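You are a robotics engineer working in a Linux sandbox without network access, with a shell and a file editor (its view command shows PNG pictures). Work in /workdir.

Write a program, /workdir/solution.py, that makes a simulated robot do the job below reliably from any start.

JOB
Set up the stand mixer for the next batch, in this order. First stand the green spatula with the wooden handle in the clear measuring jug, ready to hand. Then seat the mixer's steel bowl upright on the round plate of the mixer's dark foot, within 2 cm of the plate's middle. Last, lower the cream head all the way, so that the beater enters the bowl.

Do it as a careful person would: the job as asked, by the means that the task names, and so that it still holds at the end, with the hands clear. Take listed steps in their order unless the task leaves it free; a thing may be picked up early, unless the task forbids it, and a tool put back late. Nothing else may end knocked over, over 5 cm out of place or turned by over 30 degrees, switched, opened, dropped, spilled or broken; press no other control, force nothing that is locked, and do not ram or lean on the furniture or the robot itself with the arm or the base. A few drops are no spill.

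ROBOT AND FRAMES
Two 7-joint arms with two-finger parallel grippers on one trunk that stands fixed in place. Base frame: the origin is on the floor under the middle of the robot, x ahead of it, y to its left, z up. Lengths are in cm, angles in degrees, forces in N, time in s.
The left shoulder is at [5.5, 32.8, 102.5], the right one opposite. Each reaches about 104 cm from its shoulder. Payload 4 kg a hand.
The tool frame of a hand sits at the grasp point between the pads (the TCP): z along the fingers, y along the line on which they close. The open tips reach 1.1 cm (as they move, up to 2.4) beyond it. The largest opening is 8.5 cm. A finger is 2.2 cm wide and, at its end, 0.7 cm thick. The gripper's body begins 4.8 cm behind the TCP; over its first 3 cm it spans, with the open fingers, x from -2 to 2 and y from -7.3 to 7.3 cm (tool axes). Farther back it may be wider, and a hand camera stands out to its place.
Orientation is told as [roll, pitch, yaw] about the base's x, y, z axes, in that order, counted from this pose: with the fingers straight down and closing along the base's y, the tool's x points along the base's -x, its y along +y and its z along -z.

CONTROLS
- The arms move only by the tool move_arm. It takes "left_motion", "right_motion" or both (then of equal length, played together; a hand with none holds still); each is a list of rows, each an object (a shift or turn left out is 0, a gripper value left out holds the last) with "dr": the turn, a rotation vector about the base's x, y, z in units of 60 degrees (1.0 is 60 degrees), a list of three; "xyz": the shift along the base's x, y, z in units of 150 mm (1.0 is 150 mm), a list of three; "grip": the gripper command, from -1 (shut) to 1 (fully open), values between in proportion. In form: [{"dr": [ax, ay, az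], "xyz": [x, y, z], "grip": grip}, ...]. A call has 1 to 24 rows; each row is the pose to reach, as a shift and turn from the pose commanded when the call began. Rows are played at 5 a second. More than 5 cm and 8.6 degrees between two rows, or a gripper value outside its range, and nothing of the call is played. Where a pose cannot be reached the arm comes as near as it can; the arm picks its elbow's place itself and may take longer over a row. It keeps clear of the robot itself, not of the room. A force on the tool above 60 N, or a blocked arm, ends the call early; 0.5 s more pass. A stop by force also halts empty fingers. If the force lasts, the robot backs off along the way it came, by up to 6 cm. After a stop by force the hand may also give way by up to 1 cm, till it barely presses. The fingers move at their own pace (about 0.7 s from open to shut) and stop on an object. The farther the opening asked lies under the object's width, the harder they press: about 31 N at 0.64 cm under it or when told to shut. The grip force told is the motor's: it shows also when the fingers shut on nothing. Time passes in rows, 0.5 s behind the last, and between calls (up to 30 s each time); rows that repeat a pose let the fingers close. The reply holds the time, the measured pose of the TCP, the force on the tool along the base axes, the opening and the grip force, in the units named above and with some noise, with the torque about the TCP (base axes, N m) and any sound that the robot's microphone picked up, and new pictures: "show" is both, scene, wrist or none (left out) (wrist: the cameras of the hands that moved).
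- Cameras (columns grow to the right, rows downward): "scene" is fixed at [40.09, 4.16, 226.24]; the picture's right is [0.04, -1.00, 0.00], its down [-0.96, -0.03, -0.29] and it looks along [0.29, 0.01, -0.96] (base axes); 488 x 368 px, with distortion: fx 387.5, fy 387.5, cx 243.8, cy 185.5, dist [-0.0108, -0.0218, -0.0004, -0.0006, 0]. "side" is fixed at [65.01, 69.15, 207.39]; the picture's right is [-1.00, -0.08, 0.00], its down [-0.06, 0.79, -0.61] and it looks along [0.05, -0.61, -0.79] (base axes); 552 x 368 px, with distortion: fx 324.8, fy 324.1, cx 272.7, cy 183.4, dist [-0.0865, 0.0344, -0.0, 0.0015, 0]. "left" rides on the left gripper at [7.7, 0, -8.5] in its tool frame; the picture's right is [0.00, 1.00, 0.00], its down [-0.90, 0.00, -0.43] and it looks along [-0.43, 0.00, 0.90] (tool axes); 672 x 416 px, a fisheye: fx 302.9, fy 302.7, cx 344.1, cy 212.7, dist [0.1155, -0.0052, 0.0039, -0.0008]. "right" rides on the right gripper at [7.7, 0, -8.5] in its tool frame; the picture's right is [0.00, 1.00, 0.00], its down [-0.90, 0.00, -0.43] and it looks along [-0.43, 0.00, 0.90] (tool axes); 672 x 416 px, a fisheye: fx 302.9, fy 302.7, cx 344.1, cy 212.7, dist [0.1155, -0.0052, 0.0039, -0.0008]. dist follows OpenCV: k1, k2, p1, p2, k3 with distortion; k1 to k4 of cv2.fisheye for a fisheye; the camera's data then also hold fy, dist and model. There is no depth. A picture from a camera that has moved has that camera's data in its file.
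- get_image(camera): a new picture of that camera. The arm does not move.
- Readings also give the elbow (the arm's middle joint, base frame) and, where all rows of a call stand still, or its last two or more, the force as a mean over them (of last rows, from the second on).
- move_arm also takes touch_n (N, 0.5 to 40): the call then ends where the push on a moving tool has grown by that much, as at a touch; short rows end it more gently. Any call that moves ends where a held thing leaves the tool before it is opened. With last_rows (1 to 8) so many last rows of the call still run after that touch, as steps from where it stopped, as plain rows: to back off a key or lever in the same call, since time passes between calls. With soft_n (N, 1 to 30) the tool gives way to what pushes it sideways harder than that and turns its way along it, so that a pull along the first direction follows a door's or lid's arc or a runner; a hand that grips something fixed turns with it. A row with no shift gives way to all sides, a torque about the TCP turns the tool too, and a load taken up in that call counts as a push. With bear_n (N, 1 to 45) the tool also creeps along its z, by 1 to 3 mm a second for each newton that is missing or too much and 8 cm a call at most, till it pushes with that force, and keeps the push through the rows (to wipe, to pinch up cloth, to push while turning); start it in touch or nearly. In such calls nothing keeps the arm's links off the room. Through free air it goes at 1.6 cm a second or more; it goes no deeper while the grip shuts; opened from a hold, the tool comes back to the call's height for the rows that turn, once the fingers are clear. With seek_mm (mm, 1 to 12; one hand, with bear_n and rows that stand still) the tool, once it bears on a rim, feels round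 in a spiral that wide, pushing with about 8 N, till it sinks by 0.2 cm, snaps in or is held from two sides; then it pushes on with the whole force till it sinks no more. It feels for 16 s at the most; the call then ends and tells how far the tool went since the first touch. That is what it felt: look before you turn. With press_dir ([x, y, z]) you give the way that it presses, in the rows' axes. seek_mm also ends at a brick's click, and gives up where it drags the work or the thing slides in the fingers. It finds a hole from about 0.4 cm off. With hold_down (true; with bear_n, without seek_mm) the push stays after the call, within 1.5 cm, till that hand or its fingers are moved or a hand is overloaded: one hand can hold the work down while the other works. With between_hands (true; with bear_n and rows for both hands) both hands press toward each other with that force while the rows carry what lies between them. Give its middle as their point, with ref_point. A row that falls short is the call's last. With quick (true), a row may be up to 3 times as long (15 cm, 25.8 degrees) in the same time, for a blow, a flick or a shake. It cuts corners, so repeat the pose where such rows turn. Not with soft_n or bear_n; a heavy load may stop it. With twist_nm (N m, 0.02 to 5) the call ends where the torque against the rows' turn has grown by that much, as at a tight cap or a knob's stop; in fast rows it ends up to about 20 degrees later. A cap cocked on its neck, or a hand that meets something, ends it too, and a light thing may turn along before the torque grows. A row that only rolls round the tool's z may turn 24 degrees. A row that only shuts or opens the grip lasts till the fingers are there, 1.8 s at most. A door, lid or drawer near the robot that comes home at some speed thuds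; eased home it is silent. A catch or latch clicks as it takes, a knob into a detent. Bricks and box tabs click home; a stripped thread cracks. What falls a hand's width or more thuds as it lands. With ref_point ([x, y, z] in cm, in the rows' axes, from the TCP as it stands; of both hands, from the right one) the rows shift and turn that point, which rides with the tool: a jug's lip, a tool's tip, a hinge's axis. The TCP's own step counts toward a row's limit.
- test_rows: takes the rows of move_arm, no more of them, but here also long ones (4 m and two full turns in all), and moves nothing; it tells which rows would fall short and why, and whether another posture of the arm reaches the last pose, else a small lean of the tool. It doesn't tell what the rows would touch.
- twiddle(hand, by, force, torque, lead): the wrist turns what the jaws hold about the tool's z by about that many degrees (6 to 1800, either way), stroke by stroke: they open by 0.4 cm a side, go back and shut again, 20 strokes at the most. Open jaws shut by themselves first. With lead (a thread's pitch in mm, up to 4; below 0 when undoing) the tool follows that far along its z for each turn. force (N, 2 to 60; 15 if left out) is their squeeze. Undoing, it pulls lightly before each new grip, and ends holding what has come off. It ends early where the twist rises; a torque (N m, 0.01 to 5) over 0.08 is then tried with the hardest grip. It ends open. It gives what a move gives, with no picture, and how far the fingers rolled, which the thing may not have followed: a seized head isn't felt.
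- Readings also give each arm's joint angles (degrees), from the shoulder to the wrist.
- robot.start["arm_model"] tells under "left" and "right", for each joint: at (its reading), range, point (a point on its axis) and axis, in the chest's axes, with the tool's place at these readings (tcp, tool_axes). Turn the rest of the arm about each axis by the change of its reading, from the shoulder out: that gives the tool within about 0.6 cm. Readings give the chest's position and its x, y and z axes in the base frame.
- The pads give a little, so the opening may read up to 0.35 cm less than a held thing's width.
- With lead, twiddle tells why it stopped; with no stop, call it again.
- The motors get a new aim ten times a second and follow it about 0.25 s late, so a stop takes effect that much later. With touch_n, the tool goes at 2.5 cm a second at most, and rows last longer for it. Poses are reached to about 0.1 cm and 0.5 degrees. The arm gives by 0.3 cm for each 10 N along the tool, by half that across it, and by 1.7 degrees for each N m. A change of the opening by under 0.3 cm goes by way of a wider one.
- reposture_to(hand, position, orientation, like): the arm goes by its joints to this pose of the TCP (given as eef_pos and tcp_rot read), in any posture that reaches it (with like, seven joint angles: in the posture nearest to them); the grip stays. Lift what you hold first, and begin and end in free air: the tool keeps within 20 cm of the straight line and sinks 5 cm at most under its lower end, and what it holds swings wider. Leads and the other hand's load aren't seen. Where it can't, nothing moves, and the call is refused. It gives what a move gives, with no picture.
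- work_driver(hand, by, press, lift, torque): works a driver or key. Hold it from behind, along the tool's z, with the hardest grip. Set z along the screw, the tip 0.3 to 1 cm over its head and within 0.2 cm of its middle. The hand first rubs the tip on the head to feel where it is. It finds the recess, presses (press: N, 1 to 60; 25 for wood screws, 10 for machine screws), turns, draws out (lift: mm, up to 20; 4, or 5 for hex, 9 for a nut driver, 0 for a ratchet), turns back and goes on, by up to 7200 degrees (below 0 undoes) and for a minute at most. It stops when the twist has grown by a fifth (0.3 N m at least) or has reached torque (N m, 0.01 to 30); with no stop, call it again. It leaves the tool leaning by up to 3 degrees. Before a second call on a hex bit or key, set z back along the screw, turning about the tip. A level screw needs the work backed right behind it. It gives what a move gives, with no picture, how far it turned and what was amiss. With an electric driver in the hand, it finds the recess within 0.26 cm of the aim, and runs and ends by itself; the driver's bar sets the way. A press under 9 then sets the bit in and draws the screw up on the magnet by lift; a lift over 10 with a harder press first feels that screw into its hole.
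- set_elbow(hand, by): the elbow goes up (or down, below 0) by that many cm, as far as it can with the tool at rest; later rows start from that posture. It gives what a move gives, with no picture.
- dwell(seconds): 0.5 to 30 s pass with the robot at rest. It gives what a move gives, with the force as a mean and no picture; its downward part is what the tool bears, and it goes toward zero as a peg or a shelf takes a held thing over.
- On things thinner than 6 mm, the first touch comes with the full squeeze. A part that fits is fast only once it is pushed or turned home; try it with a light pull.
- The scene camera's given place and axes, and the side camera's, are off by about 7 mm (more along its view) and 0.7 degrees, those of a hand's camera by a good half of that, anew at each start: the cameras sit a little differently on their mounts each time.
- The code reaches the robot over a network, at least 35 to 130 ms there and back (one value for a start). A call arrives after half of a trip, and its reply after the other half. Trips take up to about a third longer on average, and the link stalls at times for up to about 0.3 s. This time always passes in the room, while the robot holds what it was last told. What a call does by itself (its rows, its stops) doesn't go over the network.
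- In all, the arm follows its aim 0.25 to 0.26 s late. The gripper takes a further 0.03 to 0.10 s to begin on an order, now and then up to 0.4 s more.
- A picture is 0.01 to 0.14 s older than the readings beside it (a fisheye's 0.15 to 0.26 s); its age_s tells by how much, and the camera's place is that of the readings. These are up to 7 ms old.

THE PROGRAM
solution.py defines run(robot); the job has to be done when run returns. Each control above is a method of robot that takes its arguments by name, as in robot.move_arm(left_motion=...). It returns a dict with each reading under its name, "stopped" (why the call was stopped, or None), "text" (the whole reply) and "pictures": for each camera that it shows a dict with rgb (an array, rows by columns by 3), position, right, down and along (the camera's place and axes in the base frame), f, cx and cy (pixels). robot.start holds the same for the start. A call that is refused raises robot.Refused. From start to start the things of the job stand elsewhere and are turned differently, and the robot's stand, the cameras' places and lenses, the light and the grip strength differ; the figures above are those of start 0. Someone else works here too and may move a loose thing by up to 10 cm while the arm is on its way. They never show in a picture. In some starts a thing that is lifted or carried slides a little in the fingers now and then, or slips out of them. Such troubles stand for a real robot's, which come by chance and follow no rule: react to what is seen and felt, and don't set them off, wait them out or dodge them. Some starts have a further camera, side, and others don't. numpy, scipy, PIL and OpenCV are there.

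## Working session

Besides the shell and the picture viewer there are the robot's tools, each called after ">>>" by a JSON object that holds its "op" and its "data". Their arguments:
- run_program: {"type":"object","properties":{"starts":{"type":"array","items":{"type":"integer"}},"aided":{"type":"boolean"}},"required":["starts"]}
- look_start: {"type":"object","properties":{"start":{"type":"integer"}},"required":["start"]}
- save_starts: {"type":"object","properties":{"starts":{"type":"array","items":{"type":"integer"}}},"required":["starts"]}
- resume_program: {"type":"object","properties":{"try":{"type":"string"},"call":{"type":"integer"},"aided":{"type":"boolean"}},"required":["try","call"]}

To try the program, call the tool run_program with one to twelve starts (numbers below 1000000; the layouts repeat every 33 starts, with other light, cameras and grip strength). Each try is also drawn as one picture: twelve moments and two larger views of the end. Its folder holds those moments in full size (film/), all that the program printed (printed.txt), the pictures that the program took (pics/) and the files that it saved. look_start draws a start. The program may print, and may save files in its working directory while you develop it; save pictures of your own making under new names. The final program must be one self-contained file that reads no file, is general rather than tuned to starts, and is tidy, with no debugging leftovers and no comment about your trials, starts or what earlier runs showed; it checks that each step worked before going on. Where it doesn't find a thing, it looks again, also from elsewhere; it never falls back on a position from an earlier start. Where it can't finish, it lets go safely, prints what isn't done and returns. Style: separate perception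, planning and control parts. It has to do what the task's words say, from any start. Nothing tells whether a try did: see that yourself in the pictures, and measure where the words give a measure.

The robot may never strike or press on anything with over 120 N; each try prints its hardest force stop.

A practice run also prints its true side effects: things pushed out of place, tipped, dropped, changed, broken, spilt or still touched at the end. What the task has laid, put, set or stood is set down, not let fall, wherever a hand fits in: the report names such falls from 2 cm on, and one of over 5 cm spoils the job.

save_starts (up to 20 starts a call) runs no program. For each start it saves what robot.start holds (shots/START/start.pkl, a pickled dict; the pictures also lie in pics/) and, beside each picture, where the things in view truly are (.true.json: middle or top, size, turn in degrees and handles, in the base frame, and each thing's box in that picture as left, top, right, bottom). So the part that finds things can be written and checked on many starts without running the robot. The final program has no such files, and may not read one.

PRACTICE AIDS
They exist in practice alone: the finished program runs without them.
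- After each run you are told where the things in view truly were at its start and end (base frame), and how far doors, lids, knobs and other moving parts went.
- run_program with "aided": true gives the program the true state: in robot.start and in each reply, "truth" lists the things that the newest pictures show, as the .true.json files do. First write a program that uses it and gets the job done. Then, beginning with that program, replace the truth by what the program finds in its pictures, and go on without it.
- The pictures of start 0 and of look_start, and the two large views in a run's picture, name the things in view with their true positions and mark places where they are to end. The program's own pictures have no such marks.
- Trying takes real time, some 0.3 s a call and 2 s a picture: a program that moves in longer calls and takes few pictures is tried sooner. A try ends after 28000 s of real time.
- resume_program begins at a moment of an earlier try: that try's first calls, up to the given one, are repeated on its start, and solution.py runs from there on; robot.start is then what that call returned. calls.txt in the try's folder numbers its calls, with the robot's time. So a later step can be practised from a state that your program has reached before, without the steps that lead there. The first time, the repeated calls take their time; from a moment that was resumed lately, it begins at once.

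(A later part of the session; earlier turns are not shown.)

```bash
cd /workdir; cat src/40_kinematics.py src/50_motion.py
```

```text
# ======================================================================================
# Planning: the arms and the room
# ======================================================================================

OPEN = 8.5
WRIST = vec(0, 0, -31)
LENS = vec(7.7, 0, -8.5)
LENS_TILT = 25.5 * DEG


def finger_reach(opening):
    """How far the fingertips stand out beyond the TCP."""
    return 2.4 - 1.3 * (opening / OPEN) ** 2


def hand_balls(opening):
    """Balls (x, y, z, radius) that cover the pads, and the rest of the hand, in the tool frame."""
    half, tip = opening / 2, finger_reach(opening)
    pads = [(x, side * (half + 0.35), tip - back, 0.6)
            for side in (-1, 1) for x in (-0.6, 0.6) for back in (0.55, 2.0, 3.2)]
    body = [(0, 0, -8.8, 2.8), (0, 0, -12, 4.2), (0, 0, -16.5, 4.2), (0, 0, -21, 4.2), (0, 0, -26, 4.8),
            (-4.2, 0, -10.5, 3.1), (8, 0, -10, 2.4), (5.3, 0, -11.5, 1.7)]
    for side in (-1, 1):
        body += [(0, side * (half + 1.3), tip - 5.0, 1.6), (0, side * (half / 2 + 3.4), -6.9, 1.9),
                 (0, side * 4.9, -9.8, 2.1), (5.6, side * 2.6, -16, 2.8)]
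    return np.array(pads), np.array(body)


class Arm:
    """The kinematics of one arm, for many postures at a time."""

    LINK_RADII = np.array([5.5, 5.5, 5.5, 6.5, 5.5, 5.0, 4.5, 5.5])

    def __init__(self, start, hand):
        model = start["arm_model"][hand]
        chest, axes = np.array(start["chest position"]), np.array(start["chest axes"])
        self.hand = hand
        self.reading = np.radians(model["at"])
        self.low, self.high = np.radians(model["range"]).T.copy()
        self.low[3] = 12 * DEG      # a straight elbow leaves nothing for corrections
        self.points = chest + np.array(model["point"]) @ axes
        self.axes = unit(np.array(model["axis"]) @ axes)
        self.cross = np.array([np.cross(np.eye(3), axis) for axis in self.axes])
        tool_axes = np.array(model["tool_axes"]) @ axes
        self.tool = frame(chest + np.array(model["tcp"]) @ axes, tool_axes[2], tool_axes[0])
        self.shoulder = self.points[1] * [1, 1, 0] + EZ * chest[2]

    def forward(self, q):
        """Tool poses, and a point on each joint's axis with that axis."""
        turn, move = np.tile(np.eye(3), (len(q), 1, 1)), np.zeros((len(q), 3))
        points, axes = np.empty((2, len(q), 7, 3))
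        for i, cross in enumerate(self.cross):
            angle = (q[:, i] - self.reading[i])[:, None, None]
            points[:, i], axes[:, i] = turn @ self.points[i] + move, turn @ self.axes[i]
            turn = turn @ (np.eye(3) + np.sin(angle) * cross + (1 - np.cos(angle)) * (cross @ cross))
            move = points[:, i] - turn @ self.points[i]
        chain = shift(move)
        chain[:, :3, :3] = turn
        return chain @ self.tool, points, axes

    def solve(self, q, goal, rounds):
        """Least-motion steps toward the goal, as the robot's controller takes them.

        Returns the postures and whether each has arrived."""
        for done in range(rounds + 1):
            tool, points, axes = self.forward(q)
            move, rotvec = difference(tool, goal)
            error = np.concatenate([move / 100, rotvec * 0.3], 1)
            if done == rounds:
                return q, norm(error) < 1.5e-3
            columns = np.concatenate([np.cross(axes, origin(tool)[:, None] - points) / 100, axes * 0.3], 2)
            gram = np.swapaxes(columns, 1, 2) @ columns + 5e-5 * np.eye(6)
            step = (columns @ np.linalg.solve(gram, error[..., None]))[..., 0]
            step /= np.maximum(1, 2 * np.abs(step).max(1, keepdims=True))
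            q = np.clip(q + step, self.low + 4 * DEG, self.high - 4 * DEG)

    @cached_property
    def samples(self):
        """Random postures with the elbow up and the hand in front, and their tool poses."""
        q = np.random.default_rng(0).uniform(self.low + 10 * DEG, self.high - 10 * DEG, (120000, 7))
        q = q[(np.abs(q[:, 0]) < 140 * DEG) & (np.abs(q[:, 1]) < 80 * DEG)]
        tool, points, _ = self.forward(q)
        usual = ((points[:, 3, 2] > self.shoulder[2] + 10) & (points[:, 5, 2] > WORKTOP + 12)
                 & (points[:, 5, 0] > -10) & (tool[:, 2, 2] < 0.4))
        return q[usual], tool[usual]

    def seeds(self, goals, count):
        """For each goal, the sampled postures whose tool poses are nearest to it."""
        def key(tool):
            return np.c_[carry(tool, WRIST) / 25, tool[:, :3, 2], tool[:, :3, 0] / 2]
        q, tool = self.samples
        return q[cKDTree(key(tool)).query(key(goals), count)[1]]

    def reaches(self, tool):
        return np.abs(norm(carry(tool, WRIST) - self.shoulder) - 50) < 23

    def slack(self, q):
        return np.minimum(q - self.low, self.high - q).min(-1)

    def links(self, points):
        """Centres of balls along the upper arm and the forearm."""
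        part = np.array([0.25, 0.5, 0.75, 1.0])[:, None]
        return np.concatenate([points[:, a, None] * (1 - part) + points[:, b, None] * part
                               for a, b in ((1, 3), (3, 5))], 1)

    def balls(self, q, opening):
        """Balls (x, y, z, radius) that cover the whole arm in one posture."""
        tool, points, _ = self.forward(q[None])
        hand = np.vstack(hand_balls(opening))
        centres = np.vstack([self.shoulder, self.links(points)[0], carry(tool[0], hand[:, :3])])
        return np.c_[centres, np.r_[6.5, self.LINK_RADII, hand[:, 3]]]


def box(pose, low, high, rounding=0.0):
    """The distance function of a box between two corners in a pose's frame."""
    low, high = np.array(low, float), np.array(high, float)
    back, half = shift(-(low + high) / 2) @ inv(pose), (high - low) / 2 - rounding

    def distance(points):
        out = np.abs(points @ back[:3, :3].T + back[:3, 3]) - half
        x, y, z = out[..., 0], out[..., 1], out[..., 2]
        outside = np.sqrt(np.maximum(x, 0) ** 2 + np.maximum(y, 0) ** 2 + np.maximum(z, 0) ** 2)
        return outside + np.minimum(np.maximum(np.maximum(x, y), z), 0) - rounding
    return distance


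def shell(pose, profile):
    """The distance function of a round wall whose profile is a line of (radius, height) points."""
    back, profile = inv(pose), np.array(profile, float)

    def distance(points):
        local = points @ back[:3, :3].T + back[:3, 3]
        r, z = np.hypot(local[..., 0], local[..., 1]), local[..., 2]
        gaps = []
        for (r0, z0), (dr, dz) in zip(profile, np.diff(profile, axis=0)):
            t = np.clip(((r - r0) * dr + (z - z0) * dz) / (dr * dr + dz * dz), 0, 1)
            gaps.append(np.hypot(r - r0 - t * dr, z - z0 - t * dz))
        return np.minimum.reduce(gaps)
    return distance


def cluster(balls):
    """The distance function of a set of balls."""
    centres, radii = balls[:, :3], balls[:, 3]

    def distance(points):
        square = (points ** 2).sum(-1)[..., None] - 2 * points @ centres.T + (centres ** 2).sum(-1)
        return (np.sqrt(np.maximum(square, 0)) - radii).min(-1)
    return distance


def placed(pose, balls):
    return np.c_[carry(pose, balls[:, :3]), balls[:, 3]]


SPATULA_BALLS = np.array([(x, 0, 0, 1.0) for x in np.arange(-12.4, 4, 2.0)]
                         + [(x, y, 0, 1.0) for x in (5, 7.5, 10, 12.4) for y in (-1.8, 1.8)])
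BOWL_BALLS = np.array([(0, 0, 8.6, 8.6)] + [(*point, 0.8) for point in circle(9.3, 14.3, 16)[:-1]]
                      + [(12, y, z, 1.7) for y in (-2.5, 2.5) for z in (8, 11.5)])


def obstacles(scene, shoulders):
    """(name, distance function) for all that the arms have to keep clear of, each other aside."""
    found = [("worktop", lambda points: points[..., 2] - WORKTOP),
             ("mast", box(np.eye(4), (-32, -8, 80), (-2, 8, 150))),
             ("mast", box(np.eye(4), (-32, -12, 145), (6, 12, 185)))]
    extents = []
    if scene.mixer is not None:
        head = head_pose(scene.mixer, scene.head_angle)
        found += [("foot", box(scene.mixer, (-11, -11.7, -2), (22.5, 11.7, 4), 1)),
                  ("column", box(scene.mixer, (11.7, -5.8, 0), (22.5, 5.8, 23), 1)),
                  ("head", box(head, (-27.5, -6.3, 0), (2.7, 6.3, 11.4), 1.2)),
                  ("dial", box(head, (-8, -9, 3), (-2, -5, 8.5))),
                  ("hub", box(head, (-25, -4.5, -2.5), (-16, 4.5, 2), 2)),
                  ("beater", box(head, (-21, -5.8, -14), (-20, 5.8, -5.6), 0.5)),
                  ("beater", box(head, (-21, -2.5, -16.6), (-20, 2.5, 0), 0.5)),
                  ("bar", box(head, (-30.8, -4.1, 5), (-27, 4.1, 6.2), 0.5))]
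        extents.append(placed(scene.mixer, np.array([(0, 0, 0, 11), (12, 0, 0, 11), (24.5, 0, 0, 6)])))
    if scene.bowl is not None:
        found += [("bowl", shell(scene.bowl, [(0, 0.5), (4.5, 0.5), (9, 5.5), (BOWL_RADIUS, BOWL_HEIGHT)])),
                  ("bowl handle", box(scene.bowl, (9.5, -1.5, 6), (13.9, 1.5, 13.5), 0.5))]
        extents.append(placed(scene.bowl, np.array([(0, 0, 0, 10.0)])))
    if scene.jug is not None:
        handles = np.array([(*(heading(angle) * 9.6 + EZ * z), 1.9)
                            for angle in scene.jug_handles for z in (4, 8, 11.5)])
        found += [("jug", shell(scene.jug, [(0, 0), (4.6, 0), (JUG_RADIUS + 0.3, JUG_HEIGHT)])),
                  ("jug handle", cluster(placed(scene.jug, handles)))]
        extents.append(placed(scene.jug, np.array([(0, 0, 0, 6.0)])))
    if scene.spatula is not None:
        found += [("spatula", box(scene.spatula, (-SPATULA_HALF, -1, -0.7), (3.5, 1, 0.7))),
                  ("spatula", box(scene.spatula, (3.5, -2.7, -0.7), (SPATULA_HALF, 2.7, 0.7)))]
        extents.append(placed(scene.spatula, SPATULA_BALLS))
    if scene.bag is not None:
        found += [("bag", box(scene.bag, (-8, -14, 0), (8, 14, 31))),
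                  ("bag", box(scene.bag, (-9, -7, 28), (9, 7, 42)))]
        extents.append(placed(scene.bag, np.array([(0, 0, 0, 6.0)])))
    if scene.mixer is None or scene.edge is None:
        found.append(("unseen", lambda points: 52 - apart(points[..., None, :], shoulders).min(-1)))
    else:
        # Only the stretch of worktop that the things and the robot span is known to be free.
        local = placed(inv(scene.edge), np.vstack(extents))
        sides = carry(inv(scene.edge), shoulders)[:, 1]
        depth = max((local[:, 0] + local[:, 3]).max() + 2, 50)
        left = max((local[:, 1] + local[:, 3]).max() + 20, sides.max() + 36)
        right = min((local[:, 1] - local[:, 3]).min() - 20, sides.min() - 36)
        found += [("beyond", box(scene.edge, (depth, -300, -99), (300, 300, 300))),
                  ("beyond", box(scene.edge, (-18, left, -99), (300, 300, 300))),
                  ("beyond", box(scene.edge, (-18, -300, -99), (300, right, 300)))]
    return found


@dataclass
class Space:
    """The surroundings of one arm during a move, with the state of its hand."""
    arm: Arm
    solids: list
    opening: float = OPEN
    load: np.ndarray = None     # balls in the tool frame; one set, or one for each candidate
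    touching: tuple = ()        # names of solids that the pads and the load may come up to

    PAD_GAP, HAND_GAP, LINK_GAP = 0.1, 0.6, 2.0

    def hand_gaps(self, tool, pick=slice(None)):
        """For each tool pose, the free room at the pads, around the load and around the hand."""
        pads, body = hand_balls(self.opening)
        load = pads[:1] if self.load is None else self.load if self.load.ndim == 2 else self.load[pick]
        centres = np.concatenate([carry(tool, balls[..., :3]) for balls in (pads, load, body)], 1)
        first, second = len(pads), len(pads) + load.shape[-2]
        room = np.full(centres.shape[:2], 50.0)
        for name, distance in self.solids:
            part = slice(second if name in self.touching else 0, None)
            room[:, part] = np.minimum(room[:, part], distance(centres[:, part]))
        return np.c_[(room[:, :first] - pads[:, 3]).min(1) - self.PAD_GAP,
                     (room[:, first:second] - load[..., 3]).min(1) - self.PAD_GAP,
                     (room[:, second:] - body[:, 3]).min(1) - self.HAND_GAP]

    def link_gap(self, points):
        """For each posture, the free room around the arm, which also stays over small clutter."""
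        links = self.arm.links(points)
        room = np.minimum.reduce([distance(links) for _, distance in self.solids])
        return np.minimum((room - Arm.LINK_RADII).min(1) - self.LINK_GAP,
                          links[:, 2:, 2].min(1) - (WORKTOP + 13))

    def gap(self, q):
        """For each posture, the least free room of the hand, its load and the arm."""
        tool, points, _ = self.arm.forward(q)
        carried = carry(tool, (hand_balls(self.opening)[1] if self.load is None else self.load)[:, :3])
        own = norm(carried[:, :, None] - self.arm.links(points)[:, None, :5]).min((1, 2)) - 10
        return np.minimum.reduce([self.hand_gaps(tool).min(1), self.link_gap(points), own])


# ======================================================================================
# Planning: postures and routes
# ======================================================================================

@dataclass
class Leg:
    """A straight move of the tool, with one goal for each candidate."""
    name: str
    goal: np.ndarray
    space: Space
    steps: int = 1


@dataclass
class Plan:
    """The chosen candidate: its tool poses by name, and the postures that the arm passes."""
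    arm: Arm
    cost: float
    choice: int
    poses: dict
    postures: np.ndarray


def shortfall(value, wanted):
    return np.maximum(1 - value / wanted, 0) ** 2


def stations(legs, pick):
    """The tool poses along the legs for some of the candidates, each with its space."""
    for before, leg in zip(legs[:1] + legs, legs):
        for step in range(1, leg.steps + 1):
            yield between(before.goal[pick], leg.goal[pick], step / leg.steps), leg.space


def crowding(legs, pick):
    """The cost of the hand's nearness to things along the legs; infinite where it would touch."""
    least = np.full((len(pick), 3), 50.0)
    for tool, space in stations(legs, pick):
        free = least.min(1) > 0
        if free.any():
            least[free] = np.minimum(least[free], space.hand_gaps(tool[free], pick[free]))
    return np.where(least.min(1) > 0, shortfall(least, np.array([1.0, 1.5, 3.0])) @ [3, 3, 4], np.inf)


def rehearse(q, legs, pick):
    """Follow the legs from the given postures as the arm would: the costs, and the postures passed."""
    arm = legs[0].space.arm
    strain, passed = np.zeros(len(q)), [q]
    for tool, space in stations(legs, pick):
        q, arrived = arm.solve(q, tool, 3)
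        points, jerk = arm.forward(q)[1], np.abs(q - passed[-1]).max(1)
        gap = space.link_gap(points)
        here = (4 * shortfall(arm.slack(q), 25 * DEG) + 3 * shortfall(np.abs(q[:, 5]), 25 * DEG)
                + 4 * shortfall(gap, 5) + 3 * shortfall(points[:, 3, 2] - arm.shoulder[2], 25)
                + (jerk / (20 * DEG)) ** 2)
        strain = np.maximum(strain, np.where(arrived & (gap > 0) & (jerk < 35 * DEG), here, np.inf))
        passed.append(q)
    return strain, np.stack(passed[1:], 1)


def choose(posture, legs, dislike, stay=False):
    """The best candidate and a posture to begin it in (with `stay`, the present one), or None."""
    arm, best = legs[0].space.arm, None
    usable = np.logical_and.reduce([arm.reaches(leg.goal) for leg in legs] + [np.isfinite(dislike)])
    order = np.flatnonzero(usable)
    order = order[np.argsort(dislike[order], kind="stable")]
    for first in range(0, len(order), 150):
        pick = order[first:first + 150]
        if best and (dislike[pick[0]] + 0.5 + first / 600 > best.cost):
            break
        cost = dislike[pick] + crowding(legs, pick)
        good = np.argsort(cost)[:60]
        good = good[cost[good] < (best.cost if best else np.inf)]
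        if not len(good):
            continue
        q = np.tile(posture, (len(good), 1, 1))
        if not stay:
            q = np.concatenate([q, arm.seeds(legs[0].goal[pick[good]], max(9, 200 // len(good)))], 1)
        good = np.repeat(good, q.shape[1])
        q, arrived = arm.solve(q.reshape(-1, 7), legs[0].goal[pick[good]], 14)
        if not arrived.any():
            continue
        q, pick, cost = q[arrived], pick[good[arrived]], cost[good[arrived]]
        strain, passed = rehearse(q, legs, pick)
        cost = cost + strain + 0.25 * norm(q - posture)
        top = cost.argmin()
        if cost[top] < (best.cost if best else np.inf):
            poses = {leg.name: leg.goal[pick[top]] for leg in legs}
            best = Plan(arm, cost[top], pick[top], poses, passed[top])
    return best


def plan_route(space, start, goal, edge=None):
    """Postures that lead through free air from start to goal, or None.

    With the worktop's edge given, routes that keep the hand low over the worktop are preferred."""
    arm, rng = space.arm, np.random.default_rng(0)
    ends = np.array([start, goal])
    end_gaps, end_tools = space.gap(ends), arm.forward(ends)[0]
    drawn = np.array([carry(end_tools, -EZ * 12), origin(end_tools) + EZ * 12]).reshape(-1, 3)
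    escapes = np.tile(end_tools, (2, 1, 1))
    escapes[:, :3, 3] = drawn
    spread = rng.uniform(0.1, 0.8, (500, 1)) * rng.normal(size=(500, 7))
    nodes = np.vstack([arm.solve(np.tile(ends, (2, 1)), escapes, 8)[0],
                       start + (goal - start) * rng.uniform(0, 1, (500, 1)) + spread])
    nodes = nodes[arm.slack(nodes) > 3 * DEG]
    nodes = np.vstack([ends, nodes[space.gap(nodes) > 4][:220]])

    def toll(a, b):
        """The cost of going straight from one posture to another; infinite where it isn't free."""
        q = np.linspace(a, b, int(np.abs(b - a).max() / (2.5 * DEG)) + 2)
        tool = arm.forward(q)[0]
        travel = norm(origin(tool)[:, None] - origin(end_tools)) + 10 * norm(q[:, None] - ends)
        margin = np.minimum((end_gaps - 0.4 + 0.15 * travel).min(1), 3)
        if (space.gap(q) < margin).any():
            return np.inf
        if edge is None:
            return norm(b - a) + 0.2
        over = np.maximum(8 - carry(inv(edge), origin(tool))[:, 0], 0) / 4
        high = np.maximum(origin(tool)[:, 2] - origin(end_tools)[:, 2].max(), 0) / 10
        return norm(b - a) * (1 + np.mean(over + high)) + 0.2

    tolls, known = norm(nodes[:, None] - nodes) + 0.2, set()
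    for attempt in range(500):
        lengths, before = dijkstra(tolls, indices=0, return_predecessors=True)
        if np.isinf(lengths[1]):
            break
        route = [1]
        while route[0]:
            route.insert(0, before[route[0]])
        fresh = [pair for pair in zip(route, route[1:]) if pair not in known]
        if not fresh:
            return nodes[route]
        for a, b in fresh:
            cost = toll(nodes[a], nodes[b])
            tolls[a, b] = tolls[b, a] = cost if attempt < 150 or np.isinf(cost) else tolls[a, b]
            known |= {(a, b), (b, a)}
    return None
```

```bash
cd /workdir; cat src/55_plans.py; cat dev/lib.py dev/vis.py dev/truth.py dev/p1.py
```

```text
# ======================================================================================
# Planning: the moves of the job
# ======================================================================================

PINCH = 4.4         # the opening with which the fingers go over the handle or the rim
BAR_OPENING = 3.6
BOWL_LIFT = 7.5     # clears the mixer's foot and small clutter, yet passes under the raised beater


@dataclass
class Planner:
    """Plans for one arm from its present posture, amid the scene and the other arm."""
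    arm: Arm
    posture: np.ndarray
    scene: Scene
    shoulders: np.ndarray
    other: np.ndarray       # balls that cover the other arm

    def space(self, opening=OPEN, load=None, touching=(), **changes):
        solids = obstacles(replace(self.scene, **changes), self.shoulders)
        return Space(self.arm, solids + [("arm", cluster(self.other + [0, 0, 0, 2]))], opening, load, touching)

    # ---- looking

    def view(self, target, eyes, dislike):
        """Put the hand's camera at one of the places `eyes`, with the target over the fingers."""
        index, aim, roll = grid(np.arange(len(eyes)), np.array([-4, 6, 16]) * DEG,
                                np.array([0, -35, 35]) * DEG)
        up = EZ + 0.3 * heading(bearing(target - self.arm.shoulder))
        camera = frame(eyes[index], target - eyes[index], up) @ about(EZ, roll)
        tool = camera @ about(EY, LENS_TILT - aim) @ shift(-LENS)
        return choose(self.posture, [Leg("view", tool, self.space())],
                      dislike[index] + 3 * np.abs(aim - 10 * DEG) + np.abs(roll))

    def overview(self, target):
        """Look at the target from over the own shoulder, out of the other arm's way."""
        ahead, aside, height = grid([18, 25, 32], [0, 6, 12], [32, 38, 44])
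        eyes = (self.arm.shoulder + np.outer(ahead, heading(bearing(target - self.arm.shoulder)))
                + vec(0, aside * np.sign(self.arm.shoulder[1]), height))
        return self.view(target, eyes, (np.abs(ahead - 32) + np.abs(aside - 6) + np.abs(height - 38)) / 10)

    def close_view(self, target, distance, elevation, side, name="", shun=()):
        """Look at a thing from about that distance, elevation and side, but not from shunned places."""
        far, high, turn = grid(distance * np.array([0.85, 1, 1.2, 1.45, 1.8]),
                               np.minimum(elevation + np.arange(-30, 21, 10) * DEG, 85 * DEG),
                               np.arange(-180, 180, 20) * DEG)
        rays = far[:, None] * (heading(side + turn) * np.cos(high)[:, None] + np.outer(np.sin(high), EZ))
        line = target + rays[:, None] * np.linspace(0.15, 1, 18)[:, None]
        sight = np.minimum.reduce([room(line).min(1) for solid, room in self.space().solids
                                   if solid not in ("worktop", "unseen", "beyond", name, name + " handle")])
        dislike = (4 * np.abs(np.log(far / distance)) + 3 * np.abs(high - elevation)
                   + np.abs(turn) * np.cos(high) + 6 * shortfall(sight, 6))
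        for place in shun:
            dislike += 6 * shortfall(norm(target + rays - place), 25)
        return self.view(target, target + rays, dislike)

    # ---- spatula

    def spatula_pick(self, stay=False):
        """Pinch the handle from above, with the blade on the side away from the hand's camera."""
        tilt, back = grid(np.array([10, 0, 20]) * DEG, [7.0, 8.5])
        blade = heading(yaw_of(self.scene.spatula))
        along = np.outer(np.sin(tilt), blade) - np.outer(np.cos(tilt), EZ)
        tips = origin(self.scene.spatula) - np.outer(back, blade)
        tips[:, 2] += 0.15 - SPATULA_MID + 1.1 * np.sin(tilt)
        grasp = frame(tips - along * finger_reach(1.8), along, -blade)
        held = inv(grasp) @ self.scene.spatula
        load = np.array([placed(pose, SPATULA_BALLS) for pose in held])
        free, near = self.space(PINCH), self.space(PINCH, touching=("worktop", "spatula"))
        legs = [Leg("hover", shift(EZ * 8) @ grasp, free), Leg("grasp", grasp, near, 3),
                Leg("lift", shift(EZ * 7) @ grasp, self.space(1.8, load, ("worktop",), spatula=None), 2)]
        return choose(self.posture, legs, np.abs(tilt - 10 * DEG) * 3 + (back - 7) / 3, stay)

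    def spatula_stand(self, held, stay=False):
        """Lower the blade to the jug's floor, lean the handle against the rim and draw back."""
        facing, way = grid(np.arange(0, 360, 10) * DEG, [-1, 1])
        toward = heading(facing) * way[:, None]
        flat = heading(facing) * np.sign((inv(held)[:3, 2])[2])
        tip = origin(self.scene.jug) + EZ * JUG_FLOOR - toward * 0.8
        upright = frame(tip, flat, -EZ) @ shift(-SPATULA_TIP)
        lean = np.arctan2(JUG_RADIUS - 0.3 - SPATULA_MID + 0.3, JUG_HEIGHT - JUG_FLOOR)
        leant = shift(tip) @ spin(np.cross(EZ, toward) * lean) @ shift(-tip) @ upright @ inv(held)
        down, load = upright @ inv(held), placed(held, SPATULA_BALLS)
        inside = self.space(1.8, load, ("worktop", "jug"), spatula=None)
        legs = [Leg("hover", shift(EZ * (JUG_HEIGHT + 3)) @ down, self.space(1.8, load, spatula=None)),
                Leg("down", down, inside, 5), Leg("leant", leant, inside, 3),
                Leg("clear", shift(EZ * 2) @ leant @ shift(-EZ * 9), self.space(PINCH + 1.5, spatula=None), 3)]
        return choose(self.posture, legs, np.where(way > 0, 0, 0.3), stay)

    # ---- bowl

    def bowl_way(self, start):
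        """Places through which the lifted bowl goes to the plate, clear of the other things."""
        plate = origin(self.scene.mixer)
        if apart(start, plate) < 5:
            return [start, start]
        solids = [distance for name, distance in self.space(bowl=None).solids if name not in ("worktop", "foot", "arm")]
        side, x, y = grid(np.arange(120, 241, 30) * DEG, np.arange(-40, 41, 5), np.arange(-40, 41, 5))
        entry = plate + 4 * heading(yaw_of(self.scene.mixer) + side)
        corner = (start + plate) / 2 + vec(x, y, 0)
        part = np.linspace(0, 1, 12)[:, None, None]
        way = np.concatenate([start + (corner - start) * part, corner + (entry - corner) * part])
        way[..., 2] = WORKTOP + BOWL_LIFT + BOWL_HEIGHT - 4
        room = np.minimum.reduce([distance(way) for distance in solids]) - BOWL_RADIUS
        over = np.maximum(6 - carry(inv(self.scene.edge), way)[..., 0], 0).mean(0)
        cost = (apart(corner, start) + apart(corner, entry) + 100 * shortfall(room, 6).mean(0) + 3 * over
                + 0.3 * np.abs(apart(corner, start) - apart(corner, entry)) + 1000 * (room[2:].min(0) < 1))
        return [corner[cost.argmin()], entry[cost.argmin()]]

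    def bowl_legs(self, bowl, held, turn):
        """The legs that take the held bowl from a lifted pose onto the plate, and the hand away."""
        plate, start = origin(self.scene.mixer), origin(bowl)
        corner, entry = self.bowl_way(start)
        share = apart(corner, start) / (apart(corner, start) + apart(corner, entry) + 1e-6)
        lift = BOWL_LIFT if apart(start, plate) > 5 else PLATE_TOP + 1.5

        def tool(place, part, height):
            return standing(place[0], place[1], yaw_of(bowl) + turn * part, height) @ inv(held)
        load = np.concatenate([carry(held, BOWL_BALLS[:, :3]), np.tile(BOWL_BALLS[:, 3:], (len(held), 1, 1))], 2)
        carrying = self.space(0.6, load, ("worktop", "foot"), bowl=None)
        seated = tool(plate, 1, PLATE_TOP)
        empty = self.space(PINCH, bowl=None)
        legs = [Leg("level", tool(start, 0, lift), carrying, 2)]
        for name, a, b, first, last in (("corner", start, corner, 0, share), ("entry", corner, entry, share, 1)):
            legs += [Leg(f"{name} {step}", tool(a + (b - a) * step / 6, first + (last - first) * step / 6, lift),
                         carrying) for step in range(1, 7)]
        return legs + [Leg("over", tool(plate, 1, PLATE_TOP + 1.5), carrying), Leg("seated", seated, carrying),
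                       Leg("clear", shift(EZ * 2.5) @ seated @ shift(-EZ * 5), empty, 3)]

    def bowl_pick(self, stay=False):
        """Pinch the rim where the same grip can also set the bowl down under the raised head."""
        bowl = self.scene.bowl
        spot, tilt, flip, turn = grid(np.arange(45, 316, 15) * DEG, np.array([-45, -30, -15, 0, 15, 30, 45]) * DEG,
                                      [-1, 1], np.arange(-160, 161, 20) * DEG)
        tangent = heading(spot + np.pi / 2) * flip[:, None]
        along = tangent * np.sin(tilt)[:, None] - np.outer(np.cos(tilt), EZ)
        pads = heading(spot) * (BOWL_RADIUS - 0.1) + EZ * (BOWL_HEIGHT - 2.2)
        held = inv(frame(pads - 0.5 * along, along, tangent))
        grasp = bowl @ inv(held)
        legs = [Leg("hover", shift(EZ * 2.5) @ grasp @ shift(-EZ * 5), self.space(PINCH)),
                Leg("grasp", grasp, self.space(PINCH, touching=("bowl",)), 3)] + self.bowl_legs(bowl, held, turn)
        dislike = 0.8 * np.abs(turn) + 1.5 * np.abs(tilt - 25 * DEG)
        if stay:
            dislike += 5 * norm(difference(self.arm.forward(self.posture[None])[0], grasp)[1])
        return choose(self.posture, legs, dislike, stay)

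    def bowl_seat(self, held):
        """Go on from the present posture with the bowl as it lies in the hand."""
        tool = self.arm.forward(self.posture[None])[0]
        turn = np.arange(-170, 171, 10) * DEG
        legs = self.bowl_legs(tool[0] @ held, np.tile(held, (len(turn), 1, 1)), turn)
        here = Leg("here", np.tile(tool, (len(turn), 1, 1)), replace(legs[0].space, solids=legs[0].space.solids[:1]))
        return choose(self.posture, [here] + legs, 0.8 * np.abs(turn), stay=True)

    # ---- head

    def head_pull(self, stay=False):
        """Put the fingers around the bar on the head's nose and follow its arc to the stop."""
        mixer, raised = self.scene.mixer, self.scene.head_angle
        first, last, skew, flip = grid(np.array([10, 25, 40, 55, 70]) * DEG, np.array([0, 12, 25, 40]) * DEG,
                                       np.arange(-60, 61, 15) * DEG, [-1, 1])

        def tool(angle):
            pitch = last + (first - last) * angle / HEAD_RAISED
            square = frame(np.zeros(3), vec(np.cos(pitch), 0, -np.sin(pitch)), np.outer(flip, EY))
            bar = carry(head_pose(np.eye(4), angle), BAR)
            return mixer @ shift(bar) @ square @ about(EY, skew) @ shift(-EZ * 0.9)
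        around = ("bar",)
        legs = [Leg("hover", tool(raised) @ shift(-EZ * 8), self.space(BAR_OPENING)),
                Leg("grasp", tool(raised), self.space(BAR_OPENING, touching=around), 3)]
        legs += [Leg(f"arc {step}", tool(angle), self.space(2, touching=around, head_angle=angle))
                 for step, angle in enumerate(np.linspace(raised, 0, 11)[1:])]
        legs += [Leg("beyond", tool(-2.5 * DEG), self.space(2, touching=around, head_angle=-2.5 * DEG)),
                 Leg("clear", tool(0) @ shift(-EZ * 8), self.space(2.8, touching=around, head_angle=0), 3)]
        dislike = 1.5 * (np.abs(first - 40 * DEG) + np.abs(last - 12 * DEG)) + 2 * skew ** 2
        if stay:
            dislike += 5 * norm(difference(self.arm.forward(self.posture[None])[0], tool(raised))[1])
        return choose(self.posture, legs, dislike, stay)
import glob,pickle,json,time,sys,os
os.chdir('/workdir')
for f in sorted(glob.glob('src/*.py'))+['dev/truth.py']:
    exec(compile(open(f).read(),f,'exec'))
def start_of(s): return pickle.load(open(f'shots/{s}/start.pkl','rb'))
def things_of(s):
    out={}
    for f in glob.glob(f'shots/{s}/pics/*.true.json'):
        for t in json.load(open(f))['things']: out[t['name']]=t
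    return list(out.values())
np.set_printoptions(precision=2,suppress=True,linewidth=160)
sys.path.insert(0,'dev')
from cam import load as loadpic, grid as tiles
def start_views(s,cams=('scene','side')):
    st=start_of(s); arms={h:Arm(st,h) for h in HANDS}
    balls={h:arms[h].balls(np.radians(st[h+'_joint angles']),OPEN) for h in HANDS}
    return st,[View(c,st['pictures'][c],np.vstack([b for h,b in balls.items() if h!=c]),OPEN if c in HANDS else None) for c in cams]
def draw(view,belief,names=None,scale=1.,text='',mask=True):
    im=np.asarray(view.picture['rgb'])[:,:,::-1].copy()
    im=cv2.resize(im,None,fx=scale,fy=scale,interpolation=cv2.INTER_CUBIC)
    if mask:
        cs,_=cv2.findContours(cv2.resize((view.free<.5).astype(np.uint8),im.shape[1::-1],interpolation=0),cv2.RETR_LIST,cv2.CHAIN_APPROX_SIMPLE); cv2.drawContours(im,cs,-1,(255,128,0),1)
    for n in names or [k for k in belief.poses if k in MODELS]:
        eye=belief.eye(view); p,_,part=outline(view,eye,belief.poses[n],MODELS[n],belief.blockers(n))
        if not len(p): continue
        px=(view.project(carry(inv(eye)@belief.poses[n],p))+.5)*scale-.5
        for x,y in px.clip(-99,9999): cv2.circle(im,(int(round(x)),int(round(y))),1 if scale>1.3 else 0,{'jug':(255,0,255),'bowl':(0,255,255)}.get(n,(0,0,255)),-1)
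    cv2.putText(im,text,(4,16),0,.5,(0,0,255),2)
    return im
def truth_scene(things, start=None):
    t={x['name']:x for x in things}; s=Scene()
    h=t.get('stand mixer head')
    if h:
        ax=np.array(h['axis']); m=t.get('stand mixer')
        yaw=np.arctan2(ax[1],ax[0])-np.pi/2
        d=np.array(h['pivot'])-h['handles'][0]
        if abs(h['now']-50)<2 and m: yaw=(yaw+wrapped(np.radians(m['yaw']+90)-yaw)*.5)
        p=np.array(h['pivot'])-heading(yaw)*HINGE[0]; s.mixer=standing(p[0],p[1],yaw); s.head_angle=h['now']*DEG
    b=t.get('mixer bowl')
    if b: s.bowl=standing(*b['centre'][:2],b['yaw']*DEG,b['centre'][2]-97.5)@shift(-EX*1.85)
    j=t.get('jug')
    if j: s.jug=standing(*j['top'][:2]); s.jug_handles=np.array([j['yaw']*DEG])
    p=t.get('silicone spatula')
    if p: s.spatula=standing(*p['centre'][:2],p['yaw']*DEG,.65)
    return s
exec(open('/workdir/dev/lib.py').read())
def deg(q): return np.degrees(q).round().astype(int)
for s in map(int,sys.argv[1:]):
    st=start_of(s); sc=truth_scene(things_of(s))
    sc.edge=standing(45,0) if s!=10 else standing(30,-40,-45*DEG)
    arms={h:Arm(st,h) for h in HANDS}; sh=np.array([a.shoulder for a in arms.values()])
    q={h:np.radians(st[h+'_joint angles']) for h in HANDS}
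    def P(h):
        o='left' if h=='right' else 'right'
        return Planner(arms[h],q[h],sc,sh,arms[o].balls(q[o],OPEN))
    def show(name,f):
        out={}
        for h in HANDS:
            t=time.time(); p=f(P(h)); out[h]=p
            print(f'  {name:8s}{h:6s} {time.time()-t:4.1f}s', None if p is None else (f'cost {p.cost:.2f}',p.choice,deg(p.postures[0]),deg(p.postures[-1])))
        return out
    print('start',s)
    r=show('overview',lambda p:p.overview(origin(sc.mixer)+EZ*10))
    for h in HANDS:
        t=time.time(); ro=plan_route(P(h).space(),q[h],r[h].postures[0]); print('   route',None if ro is None else len(ro),'%.1fs'%(time.time()-t)); q[h]=r[h].postures[0]
    show('jugview',lambda p:p.close_view(origin(sc.jug)+EZ*4,36,65*DEG,bearing(p.arm.shoulder-origin(sc.jug)),'jug'))
    r=show('pick',lambda p:p.spatula_pick())
    pk=[p for p in r.values() if p]
    if pk:
        held=inv(pk[0].poses['grasp'])@sc.spatula
        show('stand',lambda p:p.spatula_stand(held))
    sc.spatula=None
    show('bowl',lambda p:p.bowl_pick())
    sc.bowl=sc.mixer@shift(EZ*4)@about(EZ,2)
    show('head',lambda p:p.head_pull())
```

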